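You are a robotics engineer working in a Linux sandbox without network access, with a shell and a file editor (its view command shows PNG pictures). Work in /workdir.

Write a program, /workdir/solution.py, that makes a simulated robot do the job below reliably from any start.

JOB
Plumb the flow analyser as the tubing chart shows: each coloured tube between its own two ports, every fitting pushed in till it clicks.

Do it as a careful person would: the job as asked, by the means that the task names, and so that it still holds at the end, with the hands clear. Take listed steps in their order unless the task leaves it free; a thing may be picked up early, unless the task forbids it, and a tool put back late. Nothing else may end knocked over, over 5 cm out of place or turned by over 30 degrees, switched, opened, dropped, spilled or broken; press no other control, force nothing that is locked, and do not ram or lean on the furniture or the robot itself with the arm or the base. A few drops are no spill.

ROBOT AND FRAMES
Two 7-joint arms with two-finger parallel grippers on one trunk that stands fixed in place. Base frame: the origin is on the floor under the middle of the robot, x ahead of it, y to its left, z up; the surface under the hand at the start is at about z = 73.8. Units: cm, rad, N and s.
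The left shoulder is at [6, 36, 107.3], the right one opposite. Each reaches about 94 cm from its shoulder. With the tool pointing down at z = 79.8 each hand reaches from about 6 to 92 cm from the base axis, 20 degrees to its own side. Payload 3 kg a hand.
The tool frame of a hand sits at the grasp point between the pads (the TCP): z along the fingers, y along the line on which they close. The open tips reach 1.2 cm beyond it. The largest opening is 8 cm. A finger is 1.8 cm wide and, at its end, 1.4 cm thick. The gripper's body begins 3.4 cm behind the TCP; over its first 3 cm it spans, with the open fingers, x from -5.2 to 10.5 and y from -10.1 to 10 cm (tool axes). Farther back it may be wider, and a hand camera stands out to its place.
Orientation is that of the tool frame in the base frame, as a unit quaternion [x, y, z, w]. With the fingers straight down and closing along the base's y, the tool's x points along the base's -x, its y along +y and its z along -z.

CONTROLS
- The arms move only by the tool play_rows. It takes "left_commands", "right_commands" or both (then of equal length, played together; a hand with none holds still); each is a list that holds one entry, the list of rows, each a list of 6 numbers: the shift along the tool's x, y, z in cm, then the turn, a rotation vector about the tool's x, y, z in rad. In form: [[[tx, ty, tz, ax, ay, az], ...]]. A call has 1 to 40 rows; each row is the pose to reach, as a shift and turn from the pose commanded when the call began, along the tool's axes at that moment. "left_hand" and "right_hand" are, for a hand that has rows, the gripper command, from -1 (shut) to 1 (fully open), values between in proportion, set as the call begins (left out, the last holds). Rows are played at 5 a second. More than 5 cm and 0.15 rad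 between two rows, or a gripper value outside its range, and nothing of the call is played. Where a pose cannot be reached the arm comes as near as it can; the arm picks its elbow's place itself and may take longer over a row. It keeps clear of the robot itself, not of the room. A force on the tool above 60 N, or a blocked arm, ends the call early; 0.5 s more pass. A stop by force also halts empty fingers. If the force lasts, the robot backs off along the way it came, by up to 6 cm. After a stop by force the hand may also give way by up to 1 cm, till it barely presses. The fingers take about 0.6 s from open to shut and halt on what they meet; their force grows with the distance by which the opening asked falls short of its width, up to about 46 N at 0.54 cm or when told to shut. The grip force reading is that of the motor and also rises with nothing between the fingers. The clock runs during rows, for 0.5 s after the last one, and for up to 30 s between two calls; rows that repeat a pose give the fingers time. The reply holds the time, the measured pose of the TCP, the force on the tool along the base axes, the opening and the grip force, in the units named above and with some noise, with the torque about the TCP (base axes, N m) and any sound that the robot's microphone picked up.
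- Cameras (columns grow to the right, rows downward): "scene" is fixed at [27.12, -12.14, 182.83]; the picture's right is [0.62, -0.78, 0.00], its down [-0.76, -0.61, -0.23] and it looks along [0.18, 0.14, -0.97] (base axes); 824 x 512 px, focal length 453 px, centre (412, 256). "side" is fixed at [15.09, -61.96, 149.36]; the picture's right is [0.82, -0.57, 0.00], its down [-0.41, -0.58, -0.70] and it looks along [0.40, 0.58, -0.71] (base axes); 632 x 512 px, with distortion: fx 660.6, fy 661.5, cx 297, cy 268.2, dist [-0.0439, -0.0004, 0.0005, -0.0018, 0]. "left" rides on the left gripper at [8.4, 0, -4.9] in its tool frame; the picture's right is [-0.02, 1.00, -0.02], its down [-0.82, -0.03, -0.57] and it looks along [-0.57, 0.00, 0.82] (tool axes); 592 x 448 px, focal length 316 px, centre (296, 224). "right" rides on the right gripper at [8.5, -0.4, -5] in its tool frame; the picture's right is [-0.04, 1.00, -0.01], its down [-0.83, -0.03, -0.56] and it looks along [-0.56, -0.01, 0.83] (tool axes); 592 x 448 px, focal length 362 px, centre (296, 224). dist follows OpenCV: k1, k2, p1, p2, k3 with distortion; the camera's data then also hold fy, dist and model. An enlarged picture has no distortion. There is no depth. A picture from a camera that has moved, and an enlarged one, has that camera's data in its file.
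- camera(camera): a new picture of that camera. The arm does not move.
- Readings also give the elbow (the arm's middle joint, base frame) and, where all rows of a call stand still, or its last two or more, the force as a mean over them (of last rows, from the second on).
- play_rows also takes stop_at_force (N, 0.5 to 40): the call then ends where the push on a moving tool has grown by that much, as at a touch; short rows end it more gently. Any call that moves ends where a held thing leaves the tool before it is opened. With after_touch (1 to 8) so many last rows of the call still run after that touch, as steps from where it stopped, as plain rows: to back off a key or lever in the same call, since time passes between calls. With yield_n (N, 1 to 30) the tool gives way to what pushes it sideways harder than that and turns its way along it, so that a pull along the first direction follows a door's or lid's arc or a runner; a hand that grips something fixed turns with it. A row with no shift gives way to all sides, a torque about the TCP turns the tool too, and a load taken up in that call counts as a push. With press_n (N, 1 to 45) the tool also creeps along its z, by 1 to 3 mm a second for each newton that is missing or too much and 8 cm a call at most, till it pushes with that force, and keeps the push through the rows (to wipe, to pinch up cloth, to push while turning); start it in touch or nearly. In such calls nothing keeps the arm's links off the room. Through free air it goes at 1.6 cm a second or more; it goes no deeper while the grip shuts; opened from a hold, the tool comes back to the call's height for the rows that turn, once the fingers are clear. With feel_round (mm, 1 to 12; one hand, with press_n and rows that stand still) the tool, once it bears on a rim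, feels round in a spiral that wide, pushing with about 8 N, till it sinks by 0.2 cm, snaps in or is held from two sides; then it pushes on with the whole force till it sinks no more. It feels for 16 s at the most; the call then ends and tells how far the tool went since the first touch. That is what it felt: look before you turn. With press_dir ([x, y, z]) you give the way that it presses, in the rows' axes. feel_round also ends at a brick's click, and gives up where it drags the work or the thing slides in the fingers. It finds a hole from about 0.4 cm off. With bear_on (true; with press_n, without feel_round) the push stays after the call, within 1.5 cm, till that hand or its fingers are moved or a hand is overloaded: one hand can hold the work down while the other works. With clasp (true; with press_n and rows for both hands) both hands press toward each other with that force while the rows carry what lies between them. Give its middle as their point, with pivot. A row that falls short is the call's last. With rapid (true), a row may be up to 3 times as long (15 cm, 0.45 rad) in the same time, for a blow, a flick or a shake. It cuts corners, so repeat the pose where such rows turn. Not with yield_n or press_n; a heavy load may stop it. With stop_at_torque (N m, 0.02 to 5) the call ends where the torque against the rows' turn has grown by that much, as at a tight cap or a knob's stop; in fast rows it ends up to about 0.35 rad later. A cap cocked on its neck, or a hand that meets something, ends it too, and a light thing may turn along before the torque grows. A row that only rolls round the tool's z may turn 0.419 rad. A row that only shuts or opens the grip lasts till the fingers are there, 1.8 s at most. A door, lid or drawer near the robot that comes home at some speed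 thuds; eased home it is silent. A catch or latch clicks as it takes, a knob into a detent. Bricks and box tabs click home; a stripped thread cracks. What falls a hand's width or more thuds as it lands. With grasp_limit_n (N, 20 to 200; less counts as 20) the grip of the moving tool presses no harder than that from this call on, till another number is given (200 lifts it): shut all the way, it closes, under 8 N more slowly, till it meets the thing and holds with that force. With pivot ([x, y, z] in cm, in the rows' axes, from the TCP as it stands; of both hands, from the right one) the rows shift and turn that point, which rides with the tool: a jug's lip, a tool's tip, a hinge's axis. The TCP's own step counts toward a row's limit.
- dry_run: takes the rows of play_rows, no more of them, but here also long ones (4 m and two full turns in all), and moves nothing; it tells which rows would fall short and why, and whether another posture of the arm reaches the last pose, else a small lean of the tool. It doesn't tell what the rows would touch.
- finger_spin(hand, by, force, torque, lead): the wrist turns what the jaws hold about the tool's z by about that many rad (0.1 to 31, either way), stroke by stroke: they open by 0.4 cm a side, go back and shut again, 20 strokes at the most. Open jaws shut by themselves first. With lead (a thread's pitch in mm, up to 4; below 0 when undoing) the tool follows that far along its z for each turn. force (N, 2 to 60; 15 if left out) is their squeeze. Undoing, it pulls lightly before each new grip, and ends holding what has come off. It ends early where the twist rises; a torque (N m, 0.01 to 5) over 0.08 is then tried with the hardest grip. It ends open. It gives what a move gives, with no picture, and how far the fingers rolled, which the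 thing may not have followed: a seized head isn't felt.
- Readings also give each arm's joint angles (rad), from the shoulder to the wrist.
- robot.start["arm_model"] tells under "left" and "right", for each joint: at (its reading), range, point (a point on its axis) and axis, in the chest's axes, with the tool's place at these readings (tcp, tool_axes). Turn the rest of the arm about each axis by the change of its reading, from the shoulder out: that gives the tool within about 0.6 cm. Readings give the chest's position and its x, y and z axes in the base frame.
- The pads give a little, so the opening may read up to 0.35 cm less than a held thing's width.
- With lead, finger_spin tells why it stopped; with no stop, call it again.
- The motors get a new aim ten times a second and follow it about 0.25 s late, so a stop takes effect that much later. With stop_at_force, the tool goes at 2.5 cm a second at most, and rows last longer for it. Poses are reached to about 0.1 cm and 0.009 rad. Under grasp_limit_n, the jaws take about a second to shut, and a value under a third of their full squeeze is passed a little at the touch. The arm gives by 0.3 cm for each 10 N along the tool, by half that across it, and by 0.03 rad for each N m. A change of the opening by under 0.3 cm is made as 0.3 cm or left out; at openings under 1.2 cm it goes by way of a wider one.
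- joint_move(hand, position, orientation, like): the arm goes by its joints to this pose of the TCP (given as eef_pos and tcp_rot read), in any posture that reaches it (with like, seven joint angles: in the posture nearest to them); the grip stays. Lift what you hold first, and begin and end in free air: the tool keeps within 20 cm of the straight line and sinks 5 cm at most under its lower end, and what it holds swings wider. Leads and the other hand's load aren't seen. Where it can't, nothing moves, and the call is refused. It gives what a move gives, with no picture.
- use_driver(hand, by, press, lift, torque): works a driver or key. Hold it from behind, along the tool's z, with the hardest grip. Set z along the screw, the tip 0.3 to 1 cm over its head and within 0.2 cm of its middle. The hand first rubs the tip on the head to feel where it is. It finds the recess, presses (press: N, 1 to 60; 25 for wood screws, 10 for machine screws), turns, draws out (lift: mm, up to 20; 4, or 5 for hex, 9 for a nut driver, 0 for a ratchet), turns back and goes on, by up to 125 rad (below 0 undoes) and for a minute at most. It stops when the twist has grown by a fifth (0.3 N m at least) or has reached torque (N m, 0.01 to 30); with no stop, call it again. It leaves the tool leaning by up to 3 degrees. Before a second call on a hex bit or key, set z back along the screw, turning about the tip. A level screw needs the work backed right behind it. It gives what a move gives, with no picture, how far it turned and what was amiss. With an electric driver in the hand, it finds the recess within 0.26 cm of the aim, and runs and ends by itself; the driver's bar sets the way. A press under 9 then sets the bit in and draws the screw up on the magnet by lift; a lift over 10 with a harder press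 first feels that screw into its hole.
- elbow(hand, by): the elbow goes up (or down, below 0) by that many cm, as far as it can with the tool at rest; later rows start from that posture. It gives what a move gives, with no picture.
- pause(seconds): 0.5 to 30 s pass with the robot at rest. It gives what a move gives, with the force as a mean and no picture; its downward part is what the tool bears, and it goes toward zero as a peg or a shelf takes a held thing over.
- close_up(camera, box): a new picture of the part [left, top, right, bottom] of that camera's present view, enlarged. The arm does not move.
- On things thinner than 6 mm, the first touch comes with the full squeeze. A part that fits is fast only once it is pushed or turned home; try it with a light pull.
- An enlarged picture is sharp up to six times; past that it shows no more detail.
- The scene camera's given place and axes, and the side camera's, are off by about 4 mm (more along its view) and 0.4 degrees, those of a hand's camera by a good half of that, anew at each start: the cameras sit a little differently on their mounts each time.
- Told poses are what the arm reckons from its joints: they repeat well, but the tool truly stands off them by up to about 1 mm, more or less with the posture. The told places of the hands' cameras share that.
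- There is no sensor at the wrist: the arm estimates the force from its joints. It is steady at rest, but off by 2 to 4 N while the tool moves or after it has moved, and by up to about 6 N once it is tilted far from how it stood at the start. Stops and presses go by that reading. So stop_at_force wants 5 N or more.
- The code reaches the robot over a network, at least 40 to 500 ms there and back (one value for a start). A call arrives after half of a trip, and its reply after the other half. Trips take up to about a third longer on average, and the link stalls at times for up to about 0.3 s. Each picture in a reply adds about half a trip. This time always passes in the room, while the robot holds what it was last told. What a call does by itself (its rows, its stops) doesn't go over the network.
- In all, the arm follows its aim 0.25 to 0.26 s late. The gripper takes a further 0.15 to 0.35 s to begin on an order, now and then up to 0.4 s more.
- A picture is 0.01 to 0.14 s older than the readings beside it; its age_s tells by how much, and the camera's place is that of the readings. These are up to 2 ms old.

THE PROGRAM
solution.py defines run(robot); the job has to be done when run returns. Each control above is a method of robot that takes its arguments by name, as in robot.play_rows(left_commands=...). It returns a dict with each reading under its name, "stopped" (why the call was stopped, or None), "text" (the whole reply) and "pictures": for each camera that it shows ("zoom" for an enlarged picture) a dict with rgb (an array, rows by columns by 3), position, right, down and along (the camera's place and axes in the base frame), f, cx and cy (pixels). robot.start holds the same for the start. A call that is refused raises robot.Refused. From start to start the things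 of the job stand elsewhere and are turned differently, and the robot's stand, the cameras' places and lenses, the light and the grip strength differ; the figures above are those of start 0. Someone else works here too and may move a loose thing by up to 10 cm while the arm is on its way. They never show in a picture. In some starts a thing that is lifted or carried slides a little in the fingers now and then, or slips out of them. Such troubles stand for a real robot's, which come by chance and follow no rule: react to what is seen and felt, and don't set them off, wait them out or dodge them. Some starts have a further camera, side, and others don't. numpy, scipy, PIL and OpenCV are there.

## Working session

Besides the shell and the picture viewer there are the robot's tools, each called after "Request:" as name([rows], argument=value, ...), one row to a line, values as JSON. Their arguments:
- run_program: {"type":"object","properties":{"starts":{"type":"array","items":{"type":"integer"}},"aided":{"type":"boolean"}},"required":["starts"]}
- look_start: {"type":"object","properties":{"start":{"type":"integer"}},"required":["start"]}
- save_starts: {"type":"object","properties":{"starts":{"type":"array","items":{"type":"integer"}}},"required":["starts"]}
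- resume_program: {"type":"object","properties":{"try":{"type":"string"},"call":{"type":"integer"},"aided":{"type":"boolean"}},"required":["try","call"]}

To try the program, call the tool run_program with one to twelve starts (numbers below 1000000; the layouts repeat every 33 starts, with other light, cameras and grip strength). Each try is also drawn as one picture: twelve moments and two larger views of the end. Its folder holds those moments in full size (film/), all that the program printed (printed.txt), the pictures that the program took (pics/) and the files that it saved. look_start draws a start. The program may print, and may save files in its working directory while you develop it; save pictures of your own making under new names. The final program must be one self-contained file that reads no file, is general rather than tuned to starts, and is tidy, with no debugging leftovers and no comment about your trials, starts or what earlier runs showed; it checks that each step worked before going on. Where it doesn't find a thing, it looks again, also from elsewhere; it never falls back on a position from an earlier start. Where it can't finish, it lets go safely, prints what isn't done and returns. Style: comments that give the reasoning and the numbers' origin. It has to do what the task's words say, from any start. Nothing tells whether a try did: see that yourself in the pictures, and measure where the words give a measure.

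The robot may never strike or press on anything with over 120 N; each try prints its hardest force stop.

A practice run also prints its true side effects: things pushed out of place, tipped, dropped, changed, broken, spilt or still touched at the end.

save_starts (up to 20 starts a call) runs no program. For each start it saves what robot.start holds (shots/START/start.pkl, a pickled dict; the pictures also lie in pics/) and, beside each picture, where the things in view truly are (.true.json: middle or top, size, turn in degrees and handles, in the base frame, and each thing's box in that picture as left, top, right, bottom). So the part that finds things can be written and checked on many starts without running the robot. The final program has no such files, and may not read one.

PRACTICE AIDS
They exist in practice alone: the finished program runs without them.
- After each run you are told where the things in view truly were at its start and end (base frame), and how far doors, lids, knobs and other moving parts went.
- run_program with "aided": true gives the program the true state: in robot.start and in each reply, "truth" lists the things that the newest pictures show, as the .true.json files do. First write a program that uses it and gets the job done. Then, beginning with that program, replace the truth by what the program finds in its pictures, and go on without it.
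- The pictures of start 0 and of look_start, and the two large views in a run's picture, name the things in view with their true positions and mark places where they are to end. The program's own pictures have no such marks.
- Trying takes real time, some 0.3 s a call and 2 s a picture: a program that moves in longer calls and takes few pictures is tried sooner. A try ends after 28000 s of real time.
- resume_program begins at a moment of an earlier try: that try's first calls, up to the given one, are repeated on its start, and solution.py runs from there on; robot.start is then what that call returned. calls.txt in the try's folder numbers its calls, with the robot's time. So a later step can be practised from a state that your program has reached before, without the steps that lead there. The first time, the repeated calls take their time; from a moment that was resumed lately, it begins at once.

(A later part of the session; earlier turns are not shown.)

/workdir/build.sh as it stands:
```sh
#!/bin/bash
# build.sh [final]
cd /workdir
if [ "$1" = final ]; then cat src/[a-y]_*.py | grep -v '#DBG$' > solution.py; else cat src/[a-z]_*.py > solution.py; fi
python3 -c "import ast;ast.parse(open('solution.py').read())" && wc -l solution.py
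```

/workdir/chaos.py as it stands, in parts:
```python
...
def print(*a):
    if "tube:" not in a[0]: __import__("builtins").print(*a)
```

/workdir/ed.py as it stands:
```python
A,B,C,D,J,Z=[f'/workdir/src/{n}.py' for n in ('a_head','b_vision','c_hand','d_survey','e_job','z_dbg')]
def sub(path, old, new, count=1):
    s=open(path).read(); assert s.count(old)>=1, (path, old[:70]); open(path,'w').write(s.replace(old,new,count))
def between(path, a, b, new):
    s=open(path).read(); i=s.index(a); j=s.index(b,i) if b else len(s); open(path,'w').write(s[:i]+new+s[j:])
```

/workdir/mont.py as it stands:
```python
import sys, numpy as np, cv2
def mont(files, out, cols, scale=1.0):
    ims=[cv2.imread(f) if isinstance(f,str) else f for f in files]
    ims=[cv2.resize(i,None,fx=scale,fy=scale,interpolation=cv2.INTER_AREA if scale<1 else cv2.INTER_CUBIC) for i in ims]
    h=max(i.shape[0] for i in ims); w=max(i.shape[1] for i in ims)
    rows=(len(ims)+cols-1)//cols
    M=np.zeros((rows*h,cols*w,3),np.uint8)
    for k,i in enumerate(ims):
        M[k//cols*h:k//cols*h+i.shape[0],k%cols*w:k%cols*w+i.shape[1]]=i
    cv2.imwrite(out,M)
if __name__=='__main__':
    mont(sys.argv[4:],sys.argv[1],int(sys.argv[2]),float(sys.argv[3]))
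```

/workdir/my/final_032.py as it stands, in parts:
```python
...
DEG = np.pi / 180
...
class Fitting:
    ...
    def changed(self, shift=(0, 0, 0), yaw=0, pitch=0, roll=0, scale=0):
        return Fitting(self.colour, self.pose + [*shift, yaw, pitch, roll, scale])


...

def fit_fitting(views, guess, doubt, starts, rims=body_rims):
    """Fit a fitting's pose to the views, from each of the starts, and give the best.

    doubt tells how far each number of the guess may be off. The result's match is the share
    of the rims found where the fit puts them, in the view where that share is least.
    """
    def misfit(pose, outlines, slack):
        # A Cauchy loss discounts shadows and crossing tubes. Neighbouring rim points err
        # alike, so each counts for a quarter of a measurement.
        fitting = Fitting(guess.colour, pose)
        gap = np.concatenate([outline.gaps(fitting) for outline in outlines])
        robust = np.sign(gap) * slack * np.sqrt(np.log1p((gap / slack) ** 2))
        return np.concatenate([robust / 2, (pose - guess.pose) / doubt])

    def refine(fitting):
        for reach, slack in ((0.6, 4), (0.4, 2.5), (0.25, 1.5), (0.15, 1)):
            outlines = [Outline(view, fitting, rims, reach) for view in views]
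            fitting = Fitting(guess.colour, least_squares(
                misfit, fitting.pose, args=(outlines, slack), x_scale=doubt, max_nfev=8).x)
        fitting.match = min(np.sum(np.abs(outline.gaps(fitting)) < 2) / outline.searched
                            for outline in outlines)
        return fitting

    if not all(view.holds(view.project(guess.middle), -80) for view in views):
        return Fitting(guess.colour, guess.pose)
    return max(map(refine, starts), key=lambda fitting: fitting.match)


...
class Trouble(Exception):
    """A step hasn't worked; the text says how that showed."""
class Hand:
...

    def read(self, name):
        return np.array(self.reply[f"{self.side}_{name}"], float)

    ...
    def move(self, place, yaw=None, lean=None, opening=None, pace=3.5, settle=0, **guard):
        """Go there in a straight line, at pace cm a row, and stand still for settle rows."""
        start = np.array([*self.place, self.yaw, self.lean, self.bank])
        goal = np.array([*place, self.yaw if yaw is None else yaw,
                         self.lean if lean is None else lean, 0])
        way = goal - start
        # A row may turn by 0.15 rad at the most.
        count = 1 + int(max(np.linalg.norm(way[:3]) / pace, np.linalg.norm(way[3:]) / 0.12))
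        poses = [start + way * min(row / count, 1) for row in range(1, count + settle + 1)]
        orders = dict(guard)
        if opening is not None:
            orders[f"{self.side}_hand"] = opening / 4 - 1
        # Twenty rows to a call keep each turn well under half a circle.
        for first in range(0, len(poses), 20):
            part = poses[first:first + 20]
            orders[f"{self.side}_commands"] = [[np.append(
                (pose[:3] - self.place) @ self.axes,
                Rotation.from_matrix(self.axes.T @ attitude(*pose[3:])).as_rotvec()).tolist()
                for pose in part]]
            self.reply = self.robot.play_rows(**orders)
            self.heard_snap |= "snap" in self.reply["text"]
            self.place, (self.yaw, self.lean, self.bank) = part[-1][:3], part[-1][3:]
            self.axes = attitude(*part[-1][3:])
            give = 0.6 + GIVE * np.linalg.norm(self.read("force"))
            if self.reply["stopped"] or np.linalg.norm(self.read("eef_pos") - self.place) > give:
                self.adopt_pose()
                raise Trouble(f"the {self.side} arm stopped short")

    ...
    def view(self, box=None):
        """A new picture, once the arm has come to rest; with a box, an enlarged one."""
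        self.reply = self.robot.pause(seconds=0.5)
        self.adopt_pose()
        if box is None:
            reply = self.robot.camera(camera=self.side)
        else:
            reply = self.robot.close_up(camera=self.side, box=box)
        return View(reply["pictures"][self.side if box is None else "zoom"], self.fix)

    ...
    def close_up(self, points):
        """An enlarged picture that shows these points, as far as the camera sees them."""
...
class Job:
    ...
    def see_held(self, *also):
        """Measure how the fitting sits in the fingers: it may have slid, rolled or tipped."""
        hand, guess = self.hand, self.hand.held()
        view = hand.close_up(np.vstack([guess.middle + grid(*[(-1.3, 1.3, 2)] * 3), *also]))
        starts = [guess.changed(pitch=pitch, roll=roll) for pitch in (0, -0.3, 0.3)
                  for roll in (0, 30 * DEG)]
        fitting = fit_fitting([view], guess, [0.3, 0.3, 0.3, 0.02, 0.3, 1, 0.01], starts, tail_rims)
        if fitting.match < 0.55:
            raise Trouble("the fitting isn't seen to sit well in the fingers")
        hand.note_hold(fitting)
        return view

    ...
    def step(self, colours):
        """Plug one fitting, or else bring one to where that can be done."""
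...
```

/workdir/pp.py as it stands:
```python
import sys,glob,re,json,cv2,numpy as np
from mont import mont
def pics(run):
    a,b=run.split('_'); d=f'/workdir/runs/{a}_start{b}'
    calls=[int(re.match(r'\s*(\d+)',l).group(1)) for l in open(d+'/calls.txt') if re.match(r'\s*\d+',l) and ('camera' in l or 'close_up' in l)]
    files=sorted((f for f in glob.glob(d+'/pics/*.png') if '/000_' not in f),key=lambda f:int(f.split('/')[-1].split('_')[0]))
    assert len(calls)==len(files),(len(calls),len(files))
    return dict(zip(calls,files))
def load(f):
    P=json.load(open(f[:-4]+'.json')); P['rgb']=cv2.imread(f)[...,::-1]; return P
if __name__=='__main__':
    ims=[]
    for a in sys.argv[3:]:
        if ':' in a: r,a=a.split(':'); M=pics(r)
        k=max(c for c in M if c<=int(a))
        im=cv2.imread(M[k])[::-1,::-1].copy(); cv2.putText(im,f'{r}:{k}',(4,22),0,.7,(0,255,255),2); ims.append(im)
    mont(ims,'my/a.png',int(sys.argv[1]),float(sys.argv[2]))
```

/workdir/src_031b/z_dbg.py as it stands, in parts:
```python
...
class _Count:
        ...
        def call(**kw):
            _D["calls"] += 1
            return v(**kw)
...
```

```bash
cd /workdir && sed -n 343,372p runs/032_start55/calls.txt | tr '\n' ';'; echo; sed -n 305,333p runs/031_start25/calls.txt | tr '\n' ';'; python3 pp.py 3 0.7 032_55:347 354 371 031_25:307 314 324; python3 - <<'E'
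from pp import *
for r,ks in (('032_55',(347,350,354,367)),('031_25',(307,310,314,324))):
    M=pics(r)
    for k in ks:
        P=json.load(open(M[k][:-4]+'.json')); print(r,k,M[k].split('/')[-1],np.round(P['position'],1),np.round(P['along'],2))
E
```

```text
343 638.0 s camera;344 640.5 s play_rows;345 643.9 s play_rows;346 645.0 s pause;347 645.0 s camera;348 648.3 s play_rows;349 649.4 s pause;350 649.5 s camera;351 652.4 s play_rows;352 656.6 s play_rows;353 657.7 s pause;354 657.8 s camera;355 661.1 s play_rows;356 662.7 s play_rows;357 664.9 s play_rows;358 666.9 s play_rows;359 669.5 s play_rows;360 671.3 s play_rows;361 675.8 s play_rows;362 677.8 s play_rows;363 682.6 s joint_move;364 684.6 s play_rows;365 687.0 s play_rows;366 688.1 s pause;367 688.2 s camera;368 690.8 s play_rows;369 693.4 s play_rows;370 694.5 s pause;371 694.5 s camera;372 696.9 s play_rows;
305 588.7 s play_rows;306 589.8 s pause;307 590.0 s camera;308 592.0 s play_rows;309 593.2 s pause;310 593.3 s camera;311 596.8 s play_rows;312 601.1 s play_rows;313 602.2 s pause;314 602.4 s camera;315 603.8 s play_rows;316 605.5 s play_rows;317 607.7 s play_rows;318 609.8 s play_rows;319 613.8 s play_rows;320 615.9 s play_rows;321 618.9 s play_rows;322 621.9 s play_rows;323 623.1 s pause;324 623.2 s camera;325 625.5 s play_rows;326 626.6 s pause;327 626.8 s camera;328 630.8 s play_rows;329 635.1 s play_rows;330 636.2 s pause;331 636.4 s camera;332 638.1 s play_rows;333 639.8 s play_rows;032_55 347 393_right.png [ 42.9 -18.  114.3] [ 0.36  0.01 -0.93]
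032_55 350 396_right.png [ 40.5 -31.6 101. ] [ 0.36  0.01 -0.93]
032_55 354 400_right.png [ 38.9 -26.3  83.5] [ 0.69 -0.42 -0.59]
032_55 367 414_left.png [ 46.2  26.1 114.4] [ 0.35 -0.01 -0.94]
031_25 307 350_right.png [ 47.6  -1.7 114.2] [ 0.35 -0.01 -0.94]
031_25 310 353_right.png [ 49.2   4.7 100.9] [ 0.36 -0.02 -0.93]
031_25 314 357_right.png [52.2 -6.2 83.8] [ 0.27  0.71 -0.65]
031_25 324 368_right.png [ 47.5  -1.7 114.1] [ 0.36 -0.02 -0.93]
```

View /workdir/my/a.png

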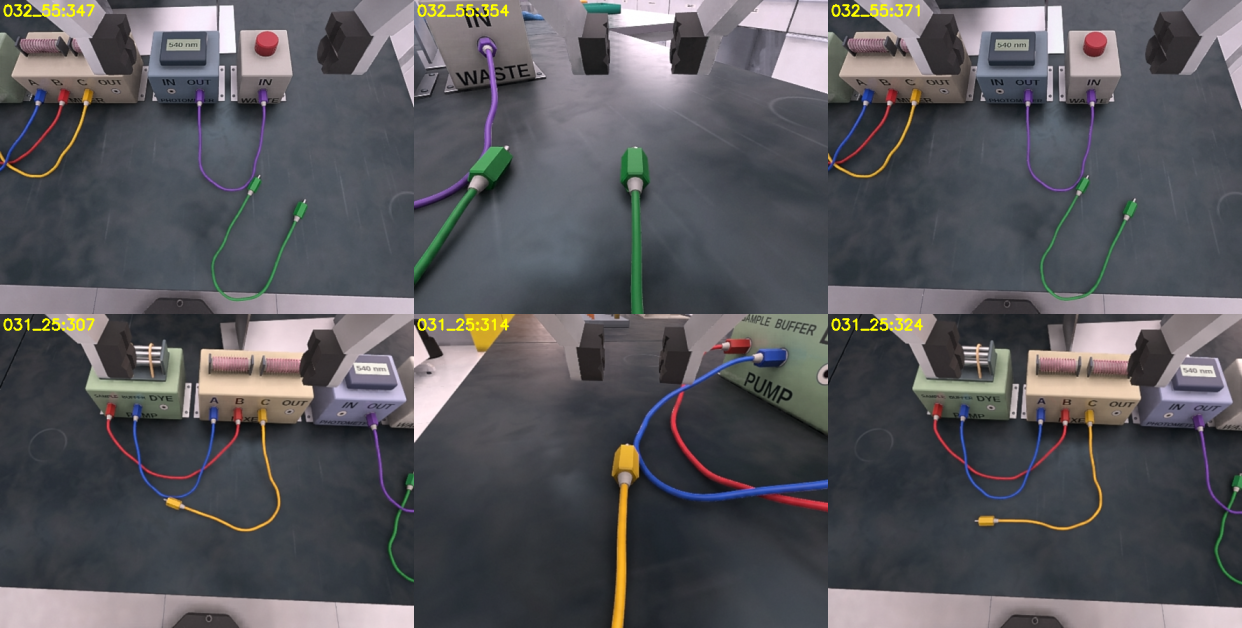

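```bash
cd /workdir && cat > solution.py <<'E'
def run(robot):
    s = robot.start
    print(s["stopped"])
    print("\n".join(l for l in s["text"].split("\n") if not l.startswith(("left", "chest")))[:1200])
E
```

```text
(no output)
```

Request:
resume_program(try="032_start55", call=359)

```text
start 55: the program ran to its end; ended at 670 s after 0 calls; force stops 0; side effects: none; picture: runs/033_start55/film.png
truly, at the start (base frame, cm): red analyser tube middle [48.6, 20.3, 74.7]; red tube fitting middle [59.1, 18.0, 75.1], turned -123.0 degrees; red tube fitting middle [56.9, 14.4, 75.1], turned -104.0 degrees; blue analyser tube middle [52.2, -17.9, 74.7]; blue tube fitting middle [59.1, -10.4, 75.1], turned -55.0 degrees; blue tube fitting middle [63.9, -17.2, 75.1], turned -55.0 degrees; yellow analyser tube middle [54.4, 29.5, 74.7]; yellow tube fitting middle [62.9, 36.8, 75.1], turned -73.0 degrees; yellow tube fitting middle [65.5, 28.8, 75.1], turned -71.0 degrees; green analyser tube middle [41.1, -22.9, 74.7]; green tube fitting middle [52.1, -25.2, 75.1], turned -124.0 degrees; green tube fitting middle [47.4, -32.2, 75.1], turned -124.0 degrees; purple analyser tube middle [51.6, 6.7, 74.7]; purple tube fitting middle [62.5, 4.4, 75.1], turned -124.0 degrees; purple tube fitting middle [57.8, -2.6, 75.1], turned -124.0 degrees; tubing chart middle [89.9, -8.7, 90.3], turned -93.0 degrees
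truly, at the end (base frame, cm): red analyser tube middle [62.8, 21.2, 76.5]; red tube fitting middle [71.7, 32.7, 78.9], turned -94.0 degrees; red tube fitting middle [69.9, 8.4, 78.9], turned -95.0 degrees; blue analyser tube middle [61.5, 22.7, 76.8]; blue tube fitting middle [71.4, 27.8, 78.9], turned -94.0 degrees; blue tube fitting middle [70.2, 12.9, 78.9], turned -93.0 degrees; yellow analyser tube middle [61.2, 14.2, 76.6]; yellow tube fitting middle [71.0, 23.0, 78.9], turned -94.0 degrees; yellow tube fitting middle [69.6, 3.9, 78.9], turned -94.0 degrees; green analyser tube middle [41.2, -23.1, 74.7]; green tube fitting middle [52.0, -25.2, 75.1], turned -124.0 degrees; green tube fitting middle [47.6, -32.5, 75.1], turned -124.0 degrees; purple analyser tube middle [57.7, -21.4, 76.6]; purple tube fitting middle [68.0, -16.7, 78.9], turned -94.0 degrees; purple tube fitting middle [67.2, -28.0, 78.9], turned -94.0 degrees
stopped in row 2 (right hand): the held thing left the tool; the commanded pose is now the measured one
t: 669.5
right_eef_pos: [46.93, -31.87, 80.91]
right_tcp_rot: [0.286, 0.942, -0.051, 0.169]
right_force: [-1.3, 0.0, -1.2]
right_moment: [0.12, -0.14, 0.08]
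right_opening: 0.0
right_grip_force: 18.3
right_joint angles: [1.086, 0.4, -0.988, 2.761, -0.665, -0.14, 1.442]
right_elbow: [19.81, -24.6, 134.69]
right joints allow a turn about the tool's z of: [2.269, -5.76]
stopped in row 2 (right hand): the held thing left the tool; the commanded pose is now the measured one
```

Request:
resume_program(try="031_start25", call=319)

```text
start 25: the program ran to its end; ended at 614 s after 0 calls; force stops 0; side effects: none; picture: runs/034_start25/film.png
truly, at the start (base frame, cm): red analyser tube middle [56.5, -0.5, 74.5]; red tube fitting middle [67.3, 2.8, 74.9], turned -95.0 degrees; red tube fitting middle [66.5, -5.6, 74.9], turned -95.0 degrees; blue analyser tube middle [50.8, -25.6, 74.5]; blue tube fitting middle [61.7, -28.3, 74.9], turned -126.0 degrees; blue tube fitting middle [56.8, -35.1, 74.9], turned -126.0 degrees; yellow analyser tube middle [46.5, 13.7, 74.5]; yellow tube fitting middle [56.3, 19.3, 74.9], turned -82.0 degrees; yellow tube fitting middle [57.4, 10.9, 74.9], turned -82.0 degrees; green analyser tube middle [48.3, -38.6, 74.5]; green tube fitting middle [59.3, -40.7, 74.9], turned -123.0 degrees; green tube fitting middle [54.7, -47.8, 74.9], turned -123.0 degrees; purple analyser tube middle [56.1, -14.9, 74.5]; purple tube fitting middle [66.6, -10.9, 74.9], turned -91.0 degrees; purple tube fitting middle [66.4, -19.3, 74.9], turned -91.0 degrees
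truly, at the end (base frame, cm): red analyser tube middle [64.9, 4.6, 76.3]; red tube fitting middle [73.7, 16.2, 78.8], turned -93.0 degrees; red tube fitting middle [72.1, -8.2, 78.9], turned -94.0 degrees; blue analyser tube middle [63.2, 4.4, 76.5]; blue tube fitting middle [73.4, 11.1, 78.9], turned -93.0 degrees; blue tube fitting middle [72.4, -3.5, 78.9], turned -94.0 degrees; yellow analyser tube middle [57.1, -8.6, 75.4]; yellow tube fitting middle [53.2, 6.6, 74.9], turned -1.0 degrees; yellow tube fitting middle [71.7, -12.8, 78.9], turned -94.0 degrees; green analyser tube middle [48.3, -38.6, 74.5]; green tube fitting middle [59.3, -40.7, 74.9], turned -123.0 degrees; green tube fitting middle [54.7, -47.8, 74.9], turned -123.0 degrees; purple analyser tube middle [60.0, -38.6, 76.6]; purple tube fitting middle [70.3, -33.5, 78.9], turned -94.0 degrees; purple tube fitting middle [69.6, -44.7, 78.9], turned -94.0 degrees; amber link tube middle [68.3, 66.8, 77.0], turned -94.0 degrees
stopped in row 3 (right hand): the held thing left the tool; the commanded pose is now the measured one
t: 613.8
right_eef_pos: [55.88, 3.63, 84.88]
right_tcp_rot: [-0.556, 0.816, 0.089, 0.13]
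right_force: [0.6, -1.0, -0.8]
right_moment: [0.14, 0.11, 0.0]
right_opening: 0.0
right_grip_force: 19.2
right_joint angles: [0.483, 0.517, 0.188, 2.075, 0.253, 0.297, -0.792]
right_elbow: [25.39, -24.07, 130.77]
right joints allow a turn about the tool's z of: [3.316, -3.665]
heard: thud
stopped in row 3 (right hand): the held thing left the tool; the commanded pose is now the measured one
```

```bash
cd /workdir && cp my/final_032.py solution.py
```

```text
(no output)
```

```bash
cd /workdir && cp -r src src_032 && python3 - <<'E'
from ed import *
sub(C,'''    def read(self, name):
''','''    def call(self, control, **arguments):
        """Use one of the robot's controls; a refusal counts like any other failed step."""
        try:
            return control(**arguments)
        except self.robot.Refused as refusal:
            raise Trouble(f"the robot refused: {refusal}") from refusal

    def read(self, name):
''')
sub(C,'self.reply = self.robot.play_rows(**orders)','self.reply = self.call(self.robot.play_rows, **orders)')
sub(C,'raise Trouble(f"the {self.side} arm stopped short")','raise Trouble(self.reply["stopped"] or f"the {self.side} arm fell short")')
sub(C,'self.reply = self.robot.pause(seconds=0.5)','self.reply = self.call(self.robot.pause, seconds=0.5)')
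sub(C,'reply = self.robot.camera(camera=self.side)','reply = self.call(self.robot.camera, camera=self.side)')
sub(C,'reply = self.robot.close_up(camera=self.side, box=box)','reply = self.call(self.robot.close_up, camera=self.side, box=box)')
sub(B,'''def fit_fitting(views, guess, doubt, starts, rims=body_rims):
    """Fit a fitting's pose to the views, from each of the starts, and give the best.
''','''def fit_fitting(views, guess, doubt, seeds, rims=body_rims):
    """Fit a fitting's pose to the views, beginning from each seed pose, and give the best.
''')
sub(B,'map(refine, starts)','map(refine, seeds)')
sub(J,'''        starts = [guess.changed(pitch=pitch, roll=roll) for pitch in (0, -0.3, 0.3)
                  for roll in (0, 30 * DEG)]
''','''        seeds = [guess.changed(pitch=pitch, roll=roll) for pitch in (0, -0.3, 0.3)
                 for roll in (0, 30 * DEG)]
''')
sub(J,'0.01], starts, tail_rims)','0.01], seeds, tail_rims)')
E
./build.sh final && awk 'length>100' solution.py; grep -n -i -E 'dbg|chaos|truth|starts|trial|open\(' solution.py; diff my/final_032.py solution.py; cp solution.py my/final_035.py
python3 - <<'E'
import ast,builtins,re
s=open('/workdir/solution.py').read(); t=ast.parse(s)
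names=[n.name for n in ast.walk(t) if isinstance(n,(ast.FunctionDef,ast.ClassDef))]+[x.id for n in t.body if isinstance(n,ast.Assign) for x in ast.walk(n.targets[0]) if isinstance(x,ast.Name)]+[a.asname or a.name for n in t.body if isinstance(n,(ast.Import,ast.ImportFrom)) for a in n.names]
print('unused',[n for n in names if len(re.findall(r'\b'+n+r'\b',s))<2])
E
```

```text
1386 solution.py
379,380c379,380
< def fit_fitting(views, guess, doubt, starts, rims=body_rims):
<     """Fit a fitting's pose to the views, from each of the starts, and give the best.
---
> def fit_fitting(views, guess, doubt, seeds, rims=body_rims):
>     """Fit a fitting's pose to the views, beginning from each seed pose, and give the best.
404c404
<     return max(map(refine, starts), key=lambda fitting: fitting.match)
---
>     return max(map(refine, seeds), key=lambda fitting: fitting.match)
471a472,478
>     def call(self, control, **arguments):
>         """Use one of the robot's controls; a refusal counts like any other failed step."""
>         try:
>             return control(**arguments)
>         except self.robot.Refused as refusal:
>             raise Trouble(f"the robot refused: {refusal}") from refusal
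> 
522c529
<             self.reply = self.robot.play_rows(**orders)
---
>             self.reply = self.call(self.robot.play_rows, **orders)
529c536
<                 raise Trouble(f"the {self.side} arm stopped short")
---
>                 raise Trouble(self.reply["stopped"] or f"the {self.side} arm fell short")
582c589
<         self.reply = self.robot.pause(seconds=0.5)
---
>         self.reply = self.call(self.robot.pause, seconds=0.5)
585c592
<             reply = self.robot.camera(camera=self.side)
---
>             reply = self.call(self.robot.camera, camera=self.side)
587c594
<             reply = self.robot.close_up(camera=self.side, box=box)
---
>             reply = self.call(self.robot.close_up, camera=self.side, box=box)
1181,1183c1188,1190
<         starts = [guess.changed(pitch=pitch, roll=roll) for pitch in (0, -0.3, 0.3)
<                   for roll in (0, 30 * DEG)]
<         fitting = fit_fitting([view], guess, [0.3, 0.3, 0.3, 0.02, 0.3, 1, 0.01], starts, tail_rims)
---
>         seeds = [guess.changed(pitch=pitch, roll=roll) for pitch in (0, -0.3, 0.3)
>                  for roll in (0, 30 * DEG)]
>         fitting = fit_fitting([view], guess, [0.3, 0.3, 0.3, 0.02, 0.3, 1, 0.01], seeds, tail_rims)
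unused ['run']
```

Request:
run_program(starts=[27,132,133,134,135,136,137,138,139,140,141,142])

```text
start 27: the program ran to its end; ended at 901 s after 463 calls; force stops 0; side effects: none; picture: runs/035_start27/film.png
truly, at the start (base frame, cm): red analyser tube middle [60.2, 27.7, 74.3]; red tube fitting middle [70.0, 33.4, 74.7], turned -84.0 degrees; red tube fitting middle [70.9, 25.1, 74.7], turned -84.0 degrees; blue analyser tube middle [56.9, -11.8, 74.3]; blue tube fitting middle [67.0, -7.0, 74.7], turned -87.0 degrees; blue tube fitting middle [67.5, -15.4, 74.7], turned -87.0 degrees; yellow analyser tube middle [42.6, 33.4, 74.2]; yellow tube fitting middle [52.4, 38.8, 74.7], turned -83.0 degrees; yellow tube fitting middle [53.4, 30.5, 74.7], turned -83.0 degrees; green analyser tube middle [67.8, -35.5, 74.3]; green tube fitting middle [75.4, -27.1, 74.7], turned -64.0 degrees; green tube fitting middle [79.0, -34.6, 74.7], turned -64.0 degrees; purple analyser tube middle [57.7, 17.0, 74.3]; purple tube fitting middle [68.7, 19.3, 74.7], turned -101.0 degrees; purple tube fitting middle [67.2, 11.0, 74.7], turned -101.0 degrees
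truly, at the end (base frame, cm): red analyser tube middle [65.3, 25.7, 76.2]; red tube fitting middle [72.1, 38.6, 78.6], turned -84.0 degrees; red tube fitting middle [74.5, 14.3, 78.6], turned -85.0 degrees; blue analyser tube middle [63.7, 25.5, 76.2]; blue tube fitting middle [72.6, 33.7, 78.6], turned -84.0 degrees; blue tube fitting middle [74.1, 18.9, 78.6], turned -84.0 degrees; yellow analyser tube middle [64.9, 18.4, 76.2]; yellow tube fitting middle [73.1, 28.7, 78.6], turned -84.0 degrees; yellow tube fitting middle [75.0, 9.8, 78.6], turned -84.0 degrees; green analyser tube middle [66.1, -1.5, 76.3]; green tube fitting middle [75.5, 4.6, 78.6], turned -85.0 degrees; green tube fitting middle [76.5, -5.5, 78.6], turned -84.0 degrees; purple analyser tube middle [67.6, -17.4, 76.2]; purple tube fitting middle [77.0, -10.8, 78.6], turned -84.0 degrees; purple tube fitting middle [78.1, -22.1, 78.5], turned -84.0 degrees
All ten fittings are home.

start 132: the program ran to its end; ended at 853 s after 477 calls; force stops 0; side effects: none; picture: runs/035_start132/film.png
truly, at the start (base frame, cm): red analyser tube middle [44.0, 8.5, 74.1]; red tube fitting middle [52.4, 16.0, 74.5], turned -70.0 degrees; red tube fitting middle [55.2, 8.0, 74.5], turned -70.0 degrees; blue analyser tube middle [50.4, -16.1, 74.1]; blue tube fitting middle [61.5, -14.1, 74.5], turned -102.0 degrees; blue tube fitting middle [59.8, -22.3, 74.5], turned -102.0 degrees; yellow analyser tube middle [51.3, 36.8, 74.1]; yellow tube fitting middle [61.8, 40.9, 74.5], turned -91.0 degrees; yellow tube fitting middle [61.7, 32.5, 74.5], turned -91.0 degrees; green analyser tube middle [39.1, -21.6, 74.1]; green tube fitting middle [49.7, -18.0, 74.6], turned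 -93.0 degrees; green tube fitting middle [49.3, -26.4, 74.5], turned -93.0 degrees; purple analyser tube middle [46.0, -6.3, 74.1]; purple tube fitting middle [56.5, -2.1, 74.5], turned -90.0 degrees; purple tube fitting middle [56.4, -10.5, 74.5], turned -90.0 degrees; tubing chart middle [90.6, 4.1, 90.9], turned -84.0 degrees
truly, at the end (base frame, cm): red analyser tube middle [58.0, 18.1, 76.0]; red tube fitting middle [65.4, 30.6, 78.5], turned -86.0 degrees; red tube fitting middle [66.7, 6.2, 78.4], turned -87.0 degrees; blue analyser tube middle [56.4, 17.8, 76.1]; blue tube fitting middle [65.7, 25.6, 78.5], turned -87.0 degrees; blue tube fitting middle [66.5, 10.8, 78.5], turned -87.0 degrees; yellow analyser tube middle [57.2, 10.6, 76.1]; yellow tube fitting middle [66.0, 20.5, 78.5], turned -87.0 degrees; yellow tube fitting middle [67.0, 1.5, 78.5], turned -87.0 degrees; green analyser tube middle [57.5, -9.7, 76.2]; green tube fitting middle [67.2, -3.7, 78.5], turned -87.0 degrees; green tube fitting middle [67.7, -13.7, 78.5], turned -86.0 degrees; purple analyser tube middle [58.4, -25.3, 76.2]; purple tube fitting middle [68.0, -19.1, 78.5], turned -87.0 degrees; purple tube fitting middle [68.6, -30.4, 78.5], turned -87.0 degrees
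All ten fittings are home.

start 133: the program ran to its end; ended at 943 s after 448 calls; force stops 0; side effects: none; picture: runs/035_start133/film.png
truly, at the start (base frame, cm): red analyser tube middle [59.3, 20.2, 73.7]; red tube fitting middle [70.6, 20.2, 74.1], turned -112.0 degrees; red tube fitting middle [67.4, 12.4, 74.1], turned -112.0 degrees; blue analyser tube middle [59.9, -9.4, 73.8]; blue tube fitting middle [69.7, -3.2, 74.1], turned -74.0 degrees; blue tube fitting middle [70.6, -11.6, 74.1], turned -82.0 degrees; yellow analyser tube middle [50.1, 15.2, 73.7]; yellow tube fitting middle [59.8, 21.0, 74.1], turned -81.0 degrees; yellow tube fitting middle [61.1, 12.7, 74.1], turned -81.0 degrees; green analyser tube middle [52.1, -24.2, 73.6]; green tube fitting middle [62.8, -20.6, 74.1], turned -93.0 degrees; green tube fitting middle [62.3, -29.0, 74.1], turned -93.0 degrees; purple analyser tube middle [62.0, -6.6, 73.7]; purple tube fitting middle [70.5, 0.8, 74.1], turned -74.0 degrees; purple tube fitting middle [73.3, -7.2, 74.1], turned -71.0 degrees
truly, at the end (base frame, cm): red analyser tube middle [67.1, 15.2, 75.5]; red tube fitting middle [74.0, 28.0, 78.0], turned -85.0 degrees; red tube fitting middle [76.2, 3.7, 78.0], turned -86.0 degrees; blue analyser tube middle [65.4, 14.7, 75.7]; blue tube fitting middle [74.5, 23.0, 78.0], turned -85.0 degrees; blue tube fitting middle [75.8, 8.4, 78.0], turned -85.0 degrees; yellow analyser tube middle [66.5, 7.9, 75.6]; yellow tube fitting middle [74.9, 17.9, 78.0], turned -85.0 degrees; yellow tube fitting middle [76.6, -1.0, 78.0], turned -85.0 degrees; green analyser tube middle [67.5, -11.9, 75.7]; green tube fitting middle [77.0, -6.2, 78.0], turned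 -85.0 degrees; green tube fitting middle [77.9, -16.2, 78.0], turned -85.0 degrees; purple analyser tube middle [68.9, -28.2, 75.7]; purple tube fitting middle [78.4, -21.6, 78.0], turned -85.0 degrees; purple tube fitting middle [79.3, -32.8, 78.0], turned -85.0 degrees
All ten fittings are home.

start 134: the program ran to its end; ended at 919 s after 451 calls; force stops 0; side effects: none; picture: runs/035_start134/film.png
truly, at the start (base frame, cm): red analyser tube middle [47.4, 2.5, 73.6]; red tube fitting middle [57.7, 7.2, 74.1], turned -88.0 degrees; red tube fitting middle [58.0, -1.2, 74.1], turned -88.0 degrees; blue analyser tube middle [46.3, -16.8, 73.6]; blue tube fitting middle [54.2, -8.8, 74.1], turned -66.0 degrees; blue tube fitting middle [57.6, -16.4, 74.1], turned -66.0 degrees; yellow analyser tube middle [47.8, 23.5, 73.6]; yellow tube fitting middle [54.2, 32.8, 74.1], turned -56.0 degrees; yellow tube fitting middle [58.8, 25.8, 74.1], turned -56.0 degrees; green analyser tube middle [53.0, -43.7, 73.6]; green tube fitting middle [60.3, -35.2, 74.1], turned -63.0 degrees; green tube fitting middle [64.2, -42.6, 74.1], turned -63.0 degrees; purple analyser tube middle [54.6, -1.5, 73.8]; purple tube fitting middle [65.1, 2.4, 74.1], turned -92.0 degrees; purple tube fitting middle [64.9, -6.0, 74.1], turned -92.0 degrees
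truly, at the end (base frame, cm): red analyser tube middle [59.9, 17.6, 75.6]; red tube fitting middle [67.7, 29.8, 78.0], turned -89.0 degrees; red tube fitting middle [68.2, 5.4, 78.0], turned -89.0 degrees; blue analyser tube middle [58.2, 17.4, 75.6]; blue tube fitting middle [67.8, 24.8, 78.0], turned -89.0 degrees; blue tube fitting middle [68.1, 10.1, 78.0], turned -89.0 degrees; yellow analyser tube middle [58.9, 10.1, 75.6]; yellow tube fitting middle [67.9, 19.7, 78.0], turned -88.0 degrees; yellow tube fitting middle [68.3, 0.8, 78.0], turned -89.0 degrees; green analyser tube middle [58.5, -9.9, 75.7]; green tube fitting middle [68.4, -4.5, 78.1], turned -89.0 degrees; green tube fitting middle [68.5, -14.5, 78.0], turned -89.0 degrees; purple analyser tube middle [58.8, -25.8, 75.7]; purple tube fitting middle [68.7, -19.9, 78.0], turned -89.0 degrees; purple tube fitting middle [68.9, -31.2, 78.0], turned -89.0 degrees
All ten fittings are home.

start 135: the program ran to its end; ended at 1090 s after 539 calls; force stops 0; side effects: none; picture: runs/035_start135/film.png
truly, at the start (base frame, cm): red analyser tube middle [51.1, 29.6, 73.8]; red tube fitting middle [62.0, 27.0, 74.2], turned -124.0 degrees; red tube fitting middle [57.3, 20.2, 74.1], turned -125.0 degrees; blue analyser tube middle [45.1, -9.4, 73.7]; blue tube fitting middle [51.4, -0.1, 74.1], turned -56.0 degrees; blue tube fitting middle [56.1, -7.0, 74.1], turned -56.0 degrees; yellow analyser tube middle [54.2, 36.0, 73.8]; yellow tube fitting middle [63.0, 42.8, 74.1], turned -75.0 degrees; yellow tube fitting middle [65.6, 34.7, 74.1], turned -75.0 degrees; green analyser tube middle [52.9, -25.1, 73.7]; green tube fitting middle [60.7, -16.9, 74.1], turned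 -66.0 degrees; green tube fitting middle [64.1, -24.6, 74.1], turned -66.0 degrees; purple analyser tube middle [54.1, 11.2, 73.7]; purple tube fitting middle [65.4, 11.4, 74.1], turned -111.0 degrees; purple tube fitting middle [62.5, 3.6, 74.1], turned -111.0 degrees
truly, at the end (base frame, cm): red analyser tube middle [61.6, 29.2, 75.5]; red tube fitting middle [69.1, 41.6, 78.1], turned -87.0 degrees; red tube fitting middle [70.2, 17.2, 78.1], turned -88.0 degrees; blue analyser tube middle [59.9, 28.8, 75.7]; blue tube fitting middle [69.3, 36.5, 78.1], turned -87.0 degrees; blue tube fitting middle [70.0, 21.9, 78.1], turned -88.0 degrees; yellow analyser tube middle [60.8, 21.6, 75.7]; yellow tube fitting middle [69.5, 31.4, 78.1], turned -88.0 degrees; yellow tube fitting middle [70.4, 12.4, 78.1], turned -88.0 degrees; green analyser tube middle [61.0, 1.0, 75.7]; green tube fitting middle [70.7, 7.1, 78.1], turned -88.0 degrees; green tube fitting middle [71.1, -2.7, 78.1], turned -87.0 degrees; purple analyser tube middle [61.7, -14.2, 75.8]; purple tube fitting middle [71.4, -8.2, 78.2], turned -87.0 degrees; purple tube fitting middle [71.9, -19.5, 78.1], turned -87.0 degrees
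yellow tube: there is no room to take the fitting
yellow tube: there is no room to take the fitting
All ten fittings are home.

start 136: the program ran to its end; ended at 872 s after 458 calls; force stops 0; side effects: none; picture: runs/035_start136/film.png
truly, at the start (base frame, cm): red analyser tube middle [54.7, 13.4, 74.7]; red tube fitting middle [64.5, 18.9, 75.0], turned -84.0 degrees; red tube fitting middle [65.3, 10.5, 75.0], turned -84.0 degrees; blue analyser tube middle [48.9, -14.2, 74.6]; blue tube fitting middle [58.1, -7.7, 75.0], turned -76.0 degrees; blue tube fitting middle [60.0, -15.9, 75.0], turned -76.0 degrees; yellow analyser tube middle [40.0, 31.7, 74.6]; yellow tube fitting middle [51.1, 33.2, 75.0], turned -105.0 degrees; yellow tube fitting middle [49.0, 25.0, 75.0], turned -105.0 degrees; green analyser tube middle [47.2, -34.1, 74.6]; green tube fitting middle [57.4, -29.4, 75.0], turned -87.0 degrees; green tube fitting middle [57.8, -37.7, 75.0], turned -87.0 degrees; purple analyser tube middle [45.0, 9.6, 74.6]; purple tube fitting middle [56.2, 10.0, 75.0], turned -110.0 degrees; purple tube fitting middle [53.4, 2.1, 75.0], turned -110.0 degrees
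truly, at the end (base frame, cm): red analyser tube middle [61.2, 20.0, 76.3]; red tube fitting middle [69.5, 31.9, 78.9], turned -91.0 degrees; red tube fitting middle [68.7, 7.5, 78.9], turned -93.0 degrees; blue analyser tube middle [59.4, 20.0, 76.5]; blue tube fitting middle [69.3, 26.9, 78.9], turned -92.0 degrees; blue tube fitting middle [68.8, 12.1, 78.9], turned -93.0 degrees; yellow analyser tube middle [59.5, 12.9, 76.9]; yellow tube fitting middle [69.2, 21.9, 78.9], turned -92.0 degrees; yellow tube fitting middle [68.5, 2.9, 78.9], turned -92.0 degrees; green analyser tube middle [58.2, -7.1, 76.6]; green tube fitting middle [68.3, -2.2, 79.0], turned -92.0 degrees; green tube fitting middle [68.0, -12.4, 78.9], turned -92.0 degrees; purple analyser tube middle [57.7, -23.1, 76.6]; purple tube fitting middle [67.8, -17.7, 78.9], turned -93.0 degrees; purple tube fitting middle [67.4, -29.0, 78.9], turned -92.0 degrees
All ten fittings are home.

start 137: the program ran to its end; ended at 881 s after 455 calls; force stops 0; side effects: none; picture: runs/035_start137/film.png
truly, at the start (base frame, cm): red analyser tube middle [45.1, 1.9, 73.6]; red tube fitting middle [52.0, 10.9, 74.0], turned -60.0 degrees; red tube fitting middle [56.2, 3.6, 74.0], turned -60.0 degrees; blue analyser tube middle [39.4, -17.3, 73.6]; blue tube fitting middle [50.2, -13.8, 74.1], turned -94.0 degrees; blue tube fitting middle [49.5, -22.3, 74.0], turned -95.0 degrees; yellow analyser tube middle [37.4, 20.3, 73.6]; yellow tube fitting middle [47.9, 24.6, 74.0], turned -89.0 degrees; yellow tube fitting middle [48.0, 16.2, 74.0], turned -89.0 degrees; green analyser tube middle [44.0, -35.1, 73.6]; green tube fitting middle [55.2, -33.7, 74.0], turned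 -105.0 degrees; green tube fitting middle [53.1, -41.9, 74.0], turned -105.0 degrees; purple analyser tube middle [49.1, -12.2, 73.6]; purple tube fitting middle [57.9, -5.1, 74.0], turned -73.0 degrees; purple tube fitting middle [60.4, -13.1, 74.0], turned -73.0 degrees
truly, at the end (base frame, cm): red analyser tube middle [57.6, 12.9, 75.5]; red tube fitting middle [64.4, 25.7, 78.0], turned -84.0 degrees; red tube fitting middle [66.8, 1.4, 78.0], turned -85.0 degrees; blue analyser tube middle [55.9, 12.3, 75.6]; blue tube fitting middle [64.9, 20.6, 78.0], turned -84.0 degrees; blue tube fitting middle [66.3, 6.1, 78.0], turned -85.0 degrees; yellow analyser tube middle [57.1, 5.3, 75.6]; yellow tube fitting middle [65.4, 15.5, 78.0], turned -84.0 degrees; yellow tube fitting middle [67.2, -3.3, 78.0], turned -85.0 degrees; green analyser tube middle [58.3, -14.9, 75.6]; green tube fitting middle [67.7, -8.6, 78.0], turned -85.0 degrees; green tube fitting middle [68.7, -18.4, 78.0], turned -84.0 degrees; purple analyser tube middle [59.7, -29.9, 75.7]; purple tube fitting middle [69.2, -23.9, 78.0], turned -85.0 degrees; purple tube fitting middle [70.3, -35.1, 78.0], turned -84.0 degrees; amber link tube middle [51.2, 74.8, 76.0], turned -85.0 degrees
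All ten fittings are home.

start 138: the program ran to its end; ended at 837 s after 457 calls; force stops 0; side effects: none; picture: runs/035_start138/film.png
truly, at the start (base frame, cm): red analyser tube middle [60.5, 26.6, 73.9]; red tube fitting middle [70.5, 31.8, 74.3], turned -85.0 degrees; red tube fitting middle [71.3, 23.5, 74.3], turned -85.0 degrees; blue analyser tube middle [54.6, -8.1, 73.9]; blue tube fitting middle [63.3, -1.0, 74.3], turned -73.0 degrees; blue tube fitting middle [65.8, -9.1, 74.3], turned -73.0 degrees; yellow analyser tube middle [47.9, 27.9, 73.8]; yellow tube fitting middle [57.9, 33.0, 74.3], turned -85.0 degrees; yellow tube fitting middle [58.6, 24.7, 74.3], turned -84.0 degrees; green analyser tube middle [59.8, -17.8, 73.9]; green tube fitting middle [70.9, -19.3, 74.3], turned -120.0 degrees; green tube fitting middle [66.8, -26.6, 74.3], turned -120.0 degrees; purple analyser tube middle [55.9, 10.9, 73.9]; purple tube fitting middle [67.0, 12.1, 74.3], turned -106.0 degrees; purple tube fitting middle [64.7, 4.0, 74.3], turned -106.0 degrees
truly, at the end (base frame, cm): red analyser tube middle [68.5, 27.1, 75.6]; red tube fitting middle [76.0, 39.5, 78.1], turned -86.0 degrees; red tube fitting middle [77.1, 15.2, 78.1], turned -88.0 degrees; blue analyser tube middle [66.9, 26.8, 75.8]; blue tube fitting middle [76.2, 34.6, 78.1], turned -87.0 degrees; blue tube fitting middle [76.9, 19.7, 78.1], turned -88.0 degrees; yellow analyser tube middle [67.7, 19.8, 75.8]; yellow tube fitting middle [76.4, 29.7, 78.1], turned -87.0 degrees; yellow tube fitting middle [77.4, 10.7, 78.1], turned -88.0 degrees; green analyser tube middle [68.0, 0.4, 75.9]; green tube fitting middle [77.6, 5.5, 78.2], turned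 -87.0 degrees; green tube fitting middle [78.1, -4.7, 78.1], turned -87.0 degrees; purple analyser tube middle [68.7, -16.0, 75.8]; purple tube fitting middle [78.3, -10.0, 78.1], turned -87.0 degrees; purple tube fitting middle [78.9, -21.3, 78.1], turned -87.0 degrees
All ten fittings are home.

start 139: the program ran to its end; ended at 915 s after 452 calls; force stops 0; side effects: none; picture: runs/035_start139/film.png
truly, at the start (base frame, cm): red analyser tube middle [48.6, 17.5, 73.6]; red tube fitting middle [59.1, 19.4, 74.0], turned -108.0 degrees; red tube fitting middle [58.7, 12.0, 74.0], turned -98.0 degrees; blue analyser tube middle [40.8, -11.0, 73.6]; blue tube fitting middle [52.1, -9.4, 74.0], turned -104.0 degrees; blue tube fitting middle [49.9, -17.6, 74.0], turned -101.0 degrees; yellow analyser tube middle [54.5, 26.3, 73.7]; yellow tube fitting middle [63.2, 33.7, 74.0], turned -71.0 degrees; yellow tube fitting middle [65.7, 25.6, 74.0], turned -71.0 degrees; green analyser tube middle [49.5, -18.7, 73.5]; green tube fitting middle [60.8, -18.2, 74.0], turned -109.0 degrees; green tube fitting middle [58.0, -26.1, 74.0], turned -109.0 degrees; purple analyser tube middle [44.8, 5.0, 73.5]; purple tube fitting middle [56.1, 4.4, 74.0], turned -115.0 degrees; purple tube fitting middle [52.5, -3.2, 74.0], turned -115.0 degrees
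truly, at the end (base frame, cm): red analyser tube middle [61.2, 19.7, 75.4]; red tube fitting middle [70.6, 30.9, 78.0], turned -96.0 degrees; red tube fitting middle [67.8, 6.6, 78.0], turned -97.0 degrees; blue analyser tube middle [59.5, 19.8, 75.6]; blue tube fitting middle [70.0, 25.8, 78.0], turned -96.0 degrees; blue tube fitting middle [68.3, 11.4, 78.1], turned -96.0 degrees; yellow analyser tube middle [59.1, 12.3, 75.5]; yellow tube fitting middle [69.4, 20.6, 78.0], turned -96.0 degrees; yellow tube fitting middle [67.3, 1.9, 78.0], turned -97.0 degrees; green analyser tube middle [56.1, -7.4, 75.6]; green tube fitting middle [66.7, -3.5, 78.0], turned -97.0 degrees; green tube fitting middle [65.5, -13.2, 78.0], turned -96.0 degrees; purple analyser tube middle [54.4, -22.8, 75.6]; purple tube fitting middle [64.9, -18.7, 78.0], turned -97.0 degrees; purple tube fitting middle [63.6, -29.8, 78.0], turned -97.0 degrees
All ten fittings are home.

start 140: the program ran to its end; ended at 945 s after 532 calls; force stops 0; side effects: none; picture: runs/035_start140/film.png
truly, at the start (base frame, cm): red analyser tube middle [47.7, 13.2, 74.5]; red tube fitting middle [58.5, 16.4, 74.9], turned -96.0 degrees; red tube fitting middle [57.7, 8.0, 74.9], turned -96.0 degrees; blue analyser tube middle [57.8, -17.3, 74.5]; blue tube fitting middle [68.5, -13.6, 74.9], turned -93.0 degrees; blue tube fitting middle [68.1, -22.0, 74.9], turned -93.0 degrees; yellow analyser tube middle [59.9, 43.1, 74.5]; yellow tube fitting middle [71.1, 43.8, 74.9], turned -108.0 degrees; yellow tube fitting middle [68.5, 35.8, 74.9], turned -108.0 degrees; green analyser tube middle [59.0, -37.8, 74.5]; green tube fitting middle [67.0, -29.9, 74.9], turned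 -67.0 degrees; green tube fitting middle [70.3, -37.7, 74.9], turned -67.0 degrees; purple analyser tube middle [56.9, -3.7, 74.5]; purple tube fitting middle [67.5, 0.0, 74.9], turned -93.0 degrees; purple tube fitting middle [67.1, -8.4, 74.9], turned -93.0 degrees
truly, at the end (base frame, cm): red analyser tube middle [63.6, 18.9, 76.4]; red tube fitting middle [71.3, 31.3, 78.9], turned -87.0 degrees; red tube fitting middle [72.1, 6.9, 78.9], turned -89.0 degrees; blue analyser tube middle [62.0, 18.5, 76.5]; blue tube fitting middle [71.5, 26.2, 78.9], turned -88.0 degrees; blue tube fitting middle [71.9, 11.6, 78.9], turned -88.0 degrees; yellow analyser tube middle [62.6, 11.3, 76.9]; yellow tube fitting middle [71.6, 21.1, 78.9], turned -87.0 degrees; yellow tube fitting middle [72.2, 2.2, 79.0], turned -85.0 degrees; green analyser tube middle [62.6, -8.5, 76.5]; green tube fitting middle [72.4, -3.1, 78.9], turned -88.0 degrees; green tube fitting middle [72.8, -13.0, 78.9], turned -88.0 degrees; purple analyser tube middle [63.1, -24.2, 76.6]; purple tube fitting middle [72.9, -18.5, 78.9], turned -88.0 degrees; purple tube fitting middle [73.3, -29.8, 78.9], turned -87.0 degrees
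blue tube: stopped in row 2 (left hand): the held thing left the tool; the commanded pose is now the measured one
All ten fittings are home.

start 141: the program ran to its end; ended at 812 s after 453 calls; force stops 0; side effects: none; picture: runs/035_start141/film.png
truly, at the start (base frame, cm): red analyser tube middle [46.4, 10.0, 74.0]; red tube fitting middle [57.6, 10.8, 74.4], turned -108.0 degrees; red tube fitting middle [55.0, 2.8, 74.4], turned -108.0 degrees; blue analyser tube middle [53.1, -16.4, 74.1]; blue tube fitting middle [63.9, -19.5, 74.4], turned -128.0 degrees; blue tube fitting middle [58.7, -26.2, 74.4], turned -128.0 degrees; yellow analyser tube middle [55.3, 17.7, 74.0]; yellow tube fitting middle [66.3, 19.6, 74.4], turned -102.0 degrees; yellow tube fitting middle [64.5, 11.4, 74.4], turned -102.0 degrees; green analyser tube middle [43.2, -41.7, 74.0]; green tube fitting middle [54.3, -43.0, 74.4], turned -119.0 degrees; green tube fitting middle [50.3, -50.4, 74.4], turned -119.0 degrees; purple analyser tube middle [46.5, -10.2, 74.0]; purple tube fitting middle [57.3, -7.1, 74.4], turned -96.0 degrees; purple tube fitting middle [56.4, -15.4, 74.4], turned -96.0 degrees
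truly, at the end (base frame, cm): red analyser tube middle [59.7, 6.4, 76.2]; red tube fitting middle [68.8, 17.8, 78.2], turned -93.0 degrees; red tube fitting middle [67.1, -6.4, 78.3], turned -95.0 degrees; blue analyser tube middle [58.2, 6.0, 76.0]; blue tube fitting middle [68.5, 12.9, 78.2], turned -94.0 degrees; blue tube fitting middle [67.4, -1.9, 78.2], turned -94.0 degrees; yellow analyser tube middle [58.3, -0.6, 75.8]; yellow tube fitting middle [68.1, 8.0, 78.2], turned -93.0 degrees; yellow tube fitting middle [66.8, -11.0, 78.2], turned -92.0 degrees; green analyser tube middle [56.1, -20.7, 75.9]; green tube fitting middle [66.4, -16.1, 78.2], turned -94.0 degrees; green tube fitting middle [65.7, -26.3, 78.2], turned -94.0 degrees; purple analyser tube middle [55.1, -36.3, 75.9]; purple tube fitting middle [65.4, -31.6, 78.2], turned -94.0 degrees; purple tube fitting middle [64.6, -42.9, 78.2], turned -95.0 degrees
All ten fittings are home.

start 142: the program ran to its end; ended at 885 s after 462 calls; force stops 0; side effects: none; picture: runs/035_start142/film.png
truly, at the start (base frame, cm): red analyser tube middle [51.4, 11.8, 74.1]; red tube fitting middle [59.3, 19.8, 74.5], turned -65.0 degrees; red tube fitting middle [62.5, 12.1, 74.4], turned -67.0 degrees; blue analyser tube middle [54.6, -23.7, 74.0]; blue tube fitting middle [63.4, -18.1, 74.4], turned -71.0 degrees; blue tube fitting middle [66.1, -26.0, 74.4], turned -71.0 degrees; yellow analyser tube middle [56.2, 22.2, 74.0]; yellow tube fitting middle [64.3, 29.7, 74.4], turned -70.0 degrees; yellow tube fitting middle [67.5, 22.0, 74.4], turned -67.0 degrees; green analyser tube middle [40.7, -35.5, 74.0]; green tube fitting middle [48.9, -27.9, 74.4], turned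 -69.0 degrees; green tube fitting middle [51.9, -35.8, 74.4], turned -69.0 degrees; purple analyser tube middle [51.7, -8.2, 74.0]; purple tube fitting middle [61.0, -2.2, 74.4], turned -79.0 degrees; purple tube fitting middle [62.6, -10.4, 74.4], turned -79.0 degrees
truly, at the end (base frame, cm): red analyser tube middle [66.0, 16.3, 75.8]; red tube fitting middle [75.1, 27.6, 78.2], turned -95.0 degrees; red tube fitting middle [72.9, 3.4, 78.2], turned -96.0 degrees; blue analyser tube middle [64.6, 17.2, 75.9]; blue tube fitting middle [74.7, 22.8, 78.2], turned -95.0 degrees; blue tube fitting middle [73.3, 7.9, 78.2], turned -96.0 degrees; yellow analyser tube middle [64.2, 9.4, 75.9]; yellow tube fitting middle [74.2, 18.0, 78.2], turned -95.0 degrees; yellow tube fitting middle [72.4, -1.0, 78.2], turned -96.0 degrees; green analyser tube middle [61.5, -10.6, 76.0]; green tube fitting middle [72.0, -6.0, 78.2], turned -95.0 degrees; green tube fitting middle [71.0, -16.4, 78.2], turned -95.0 degrees; purple analyser tube middle [60.1, -26.4, 76.0]; purple tube fitting middle [70.5, -21.6, 78.2], turned -95.0 degrees; purple tube fitting middle [69.4, -32.9, 78.2], turned -95.0 degrees
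All ten fittings are home.
```

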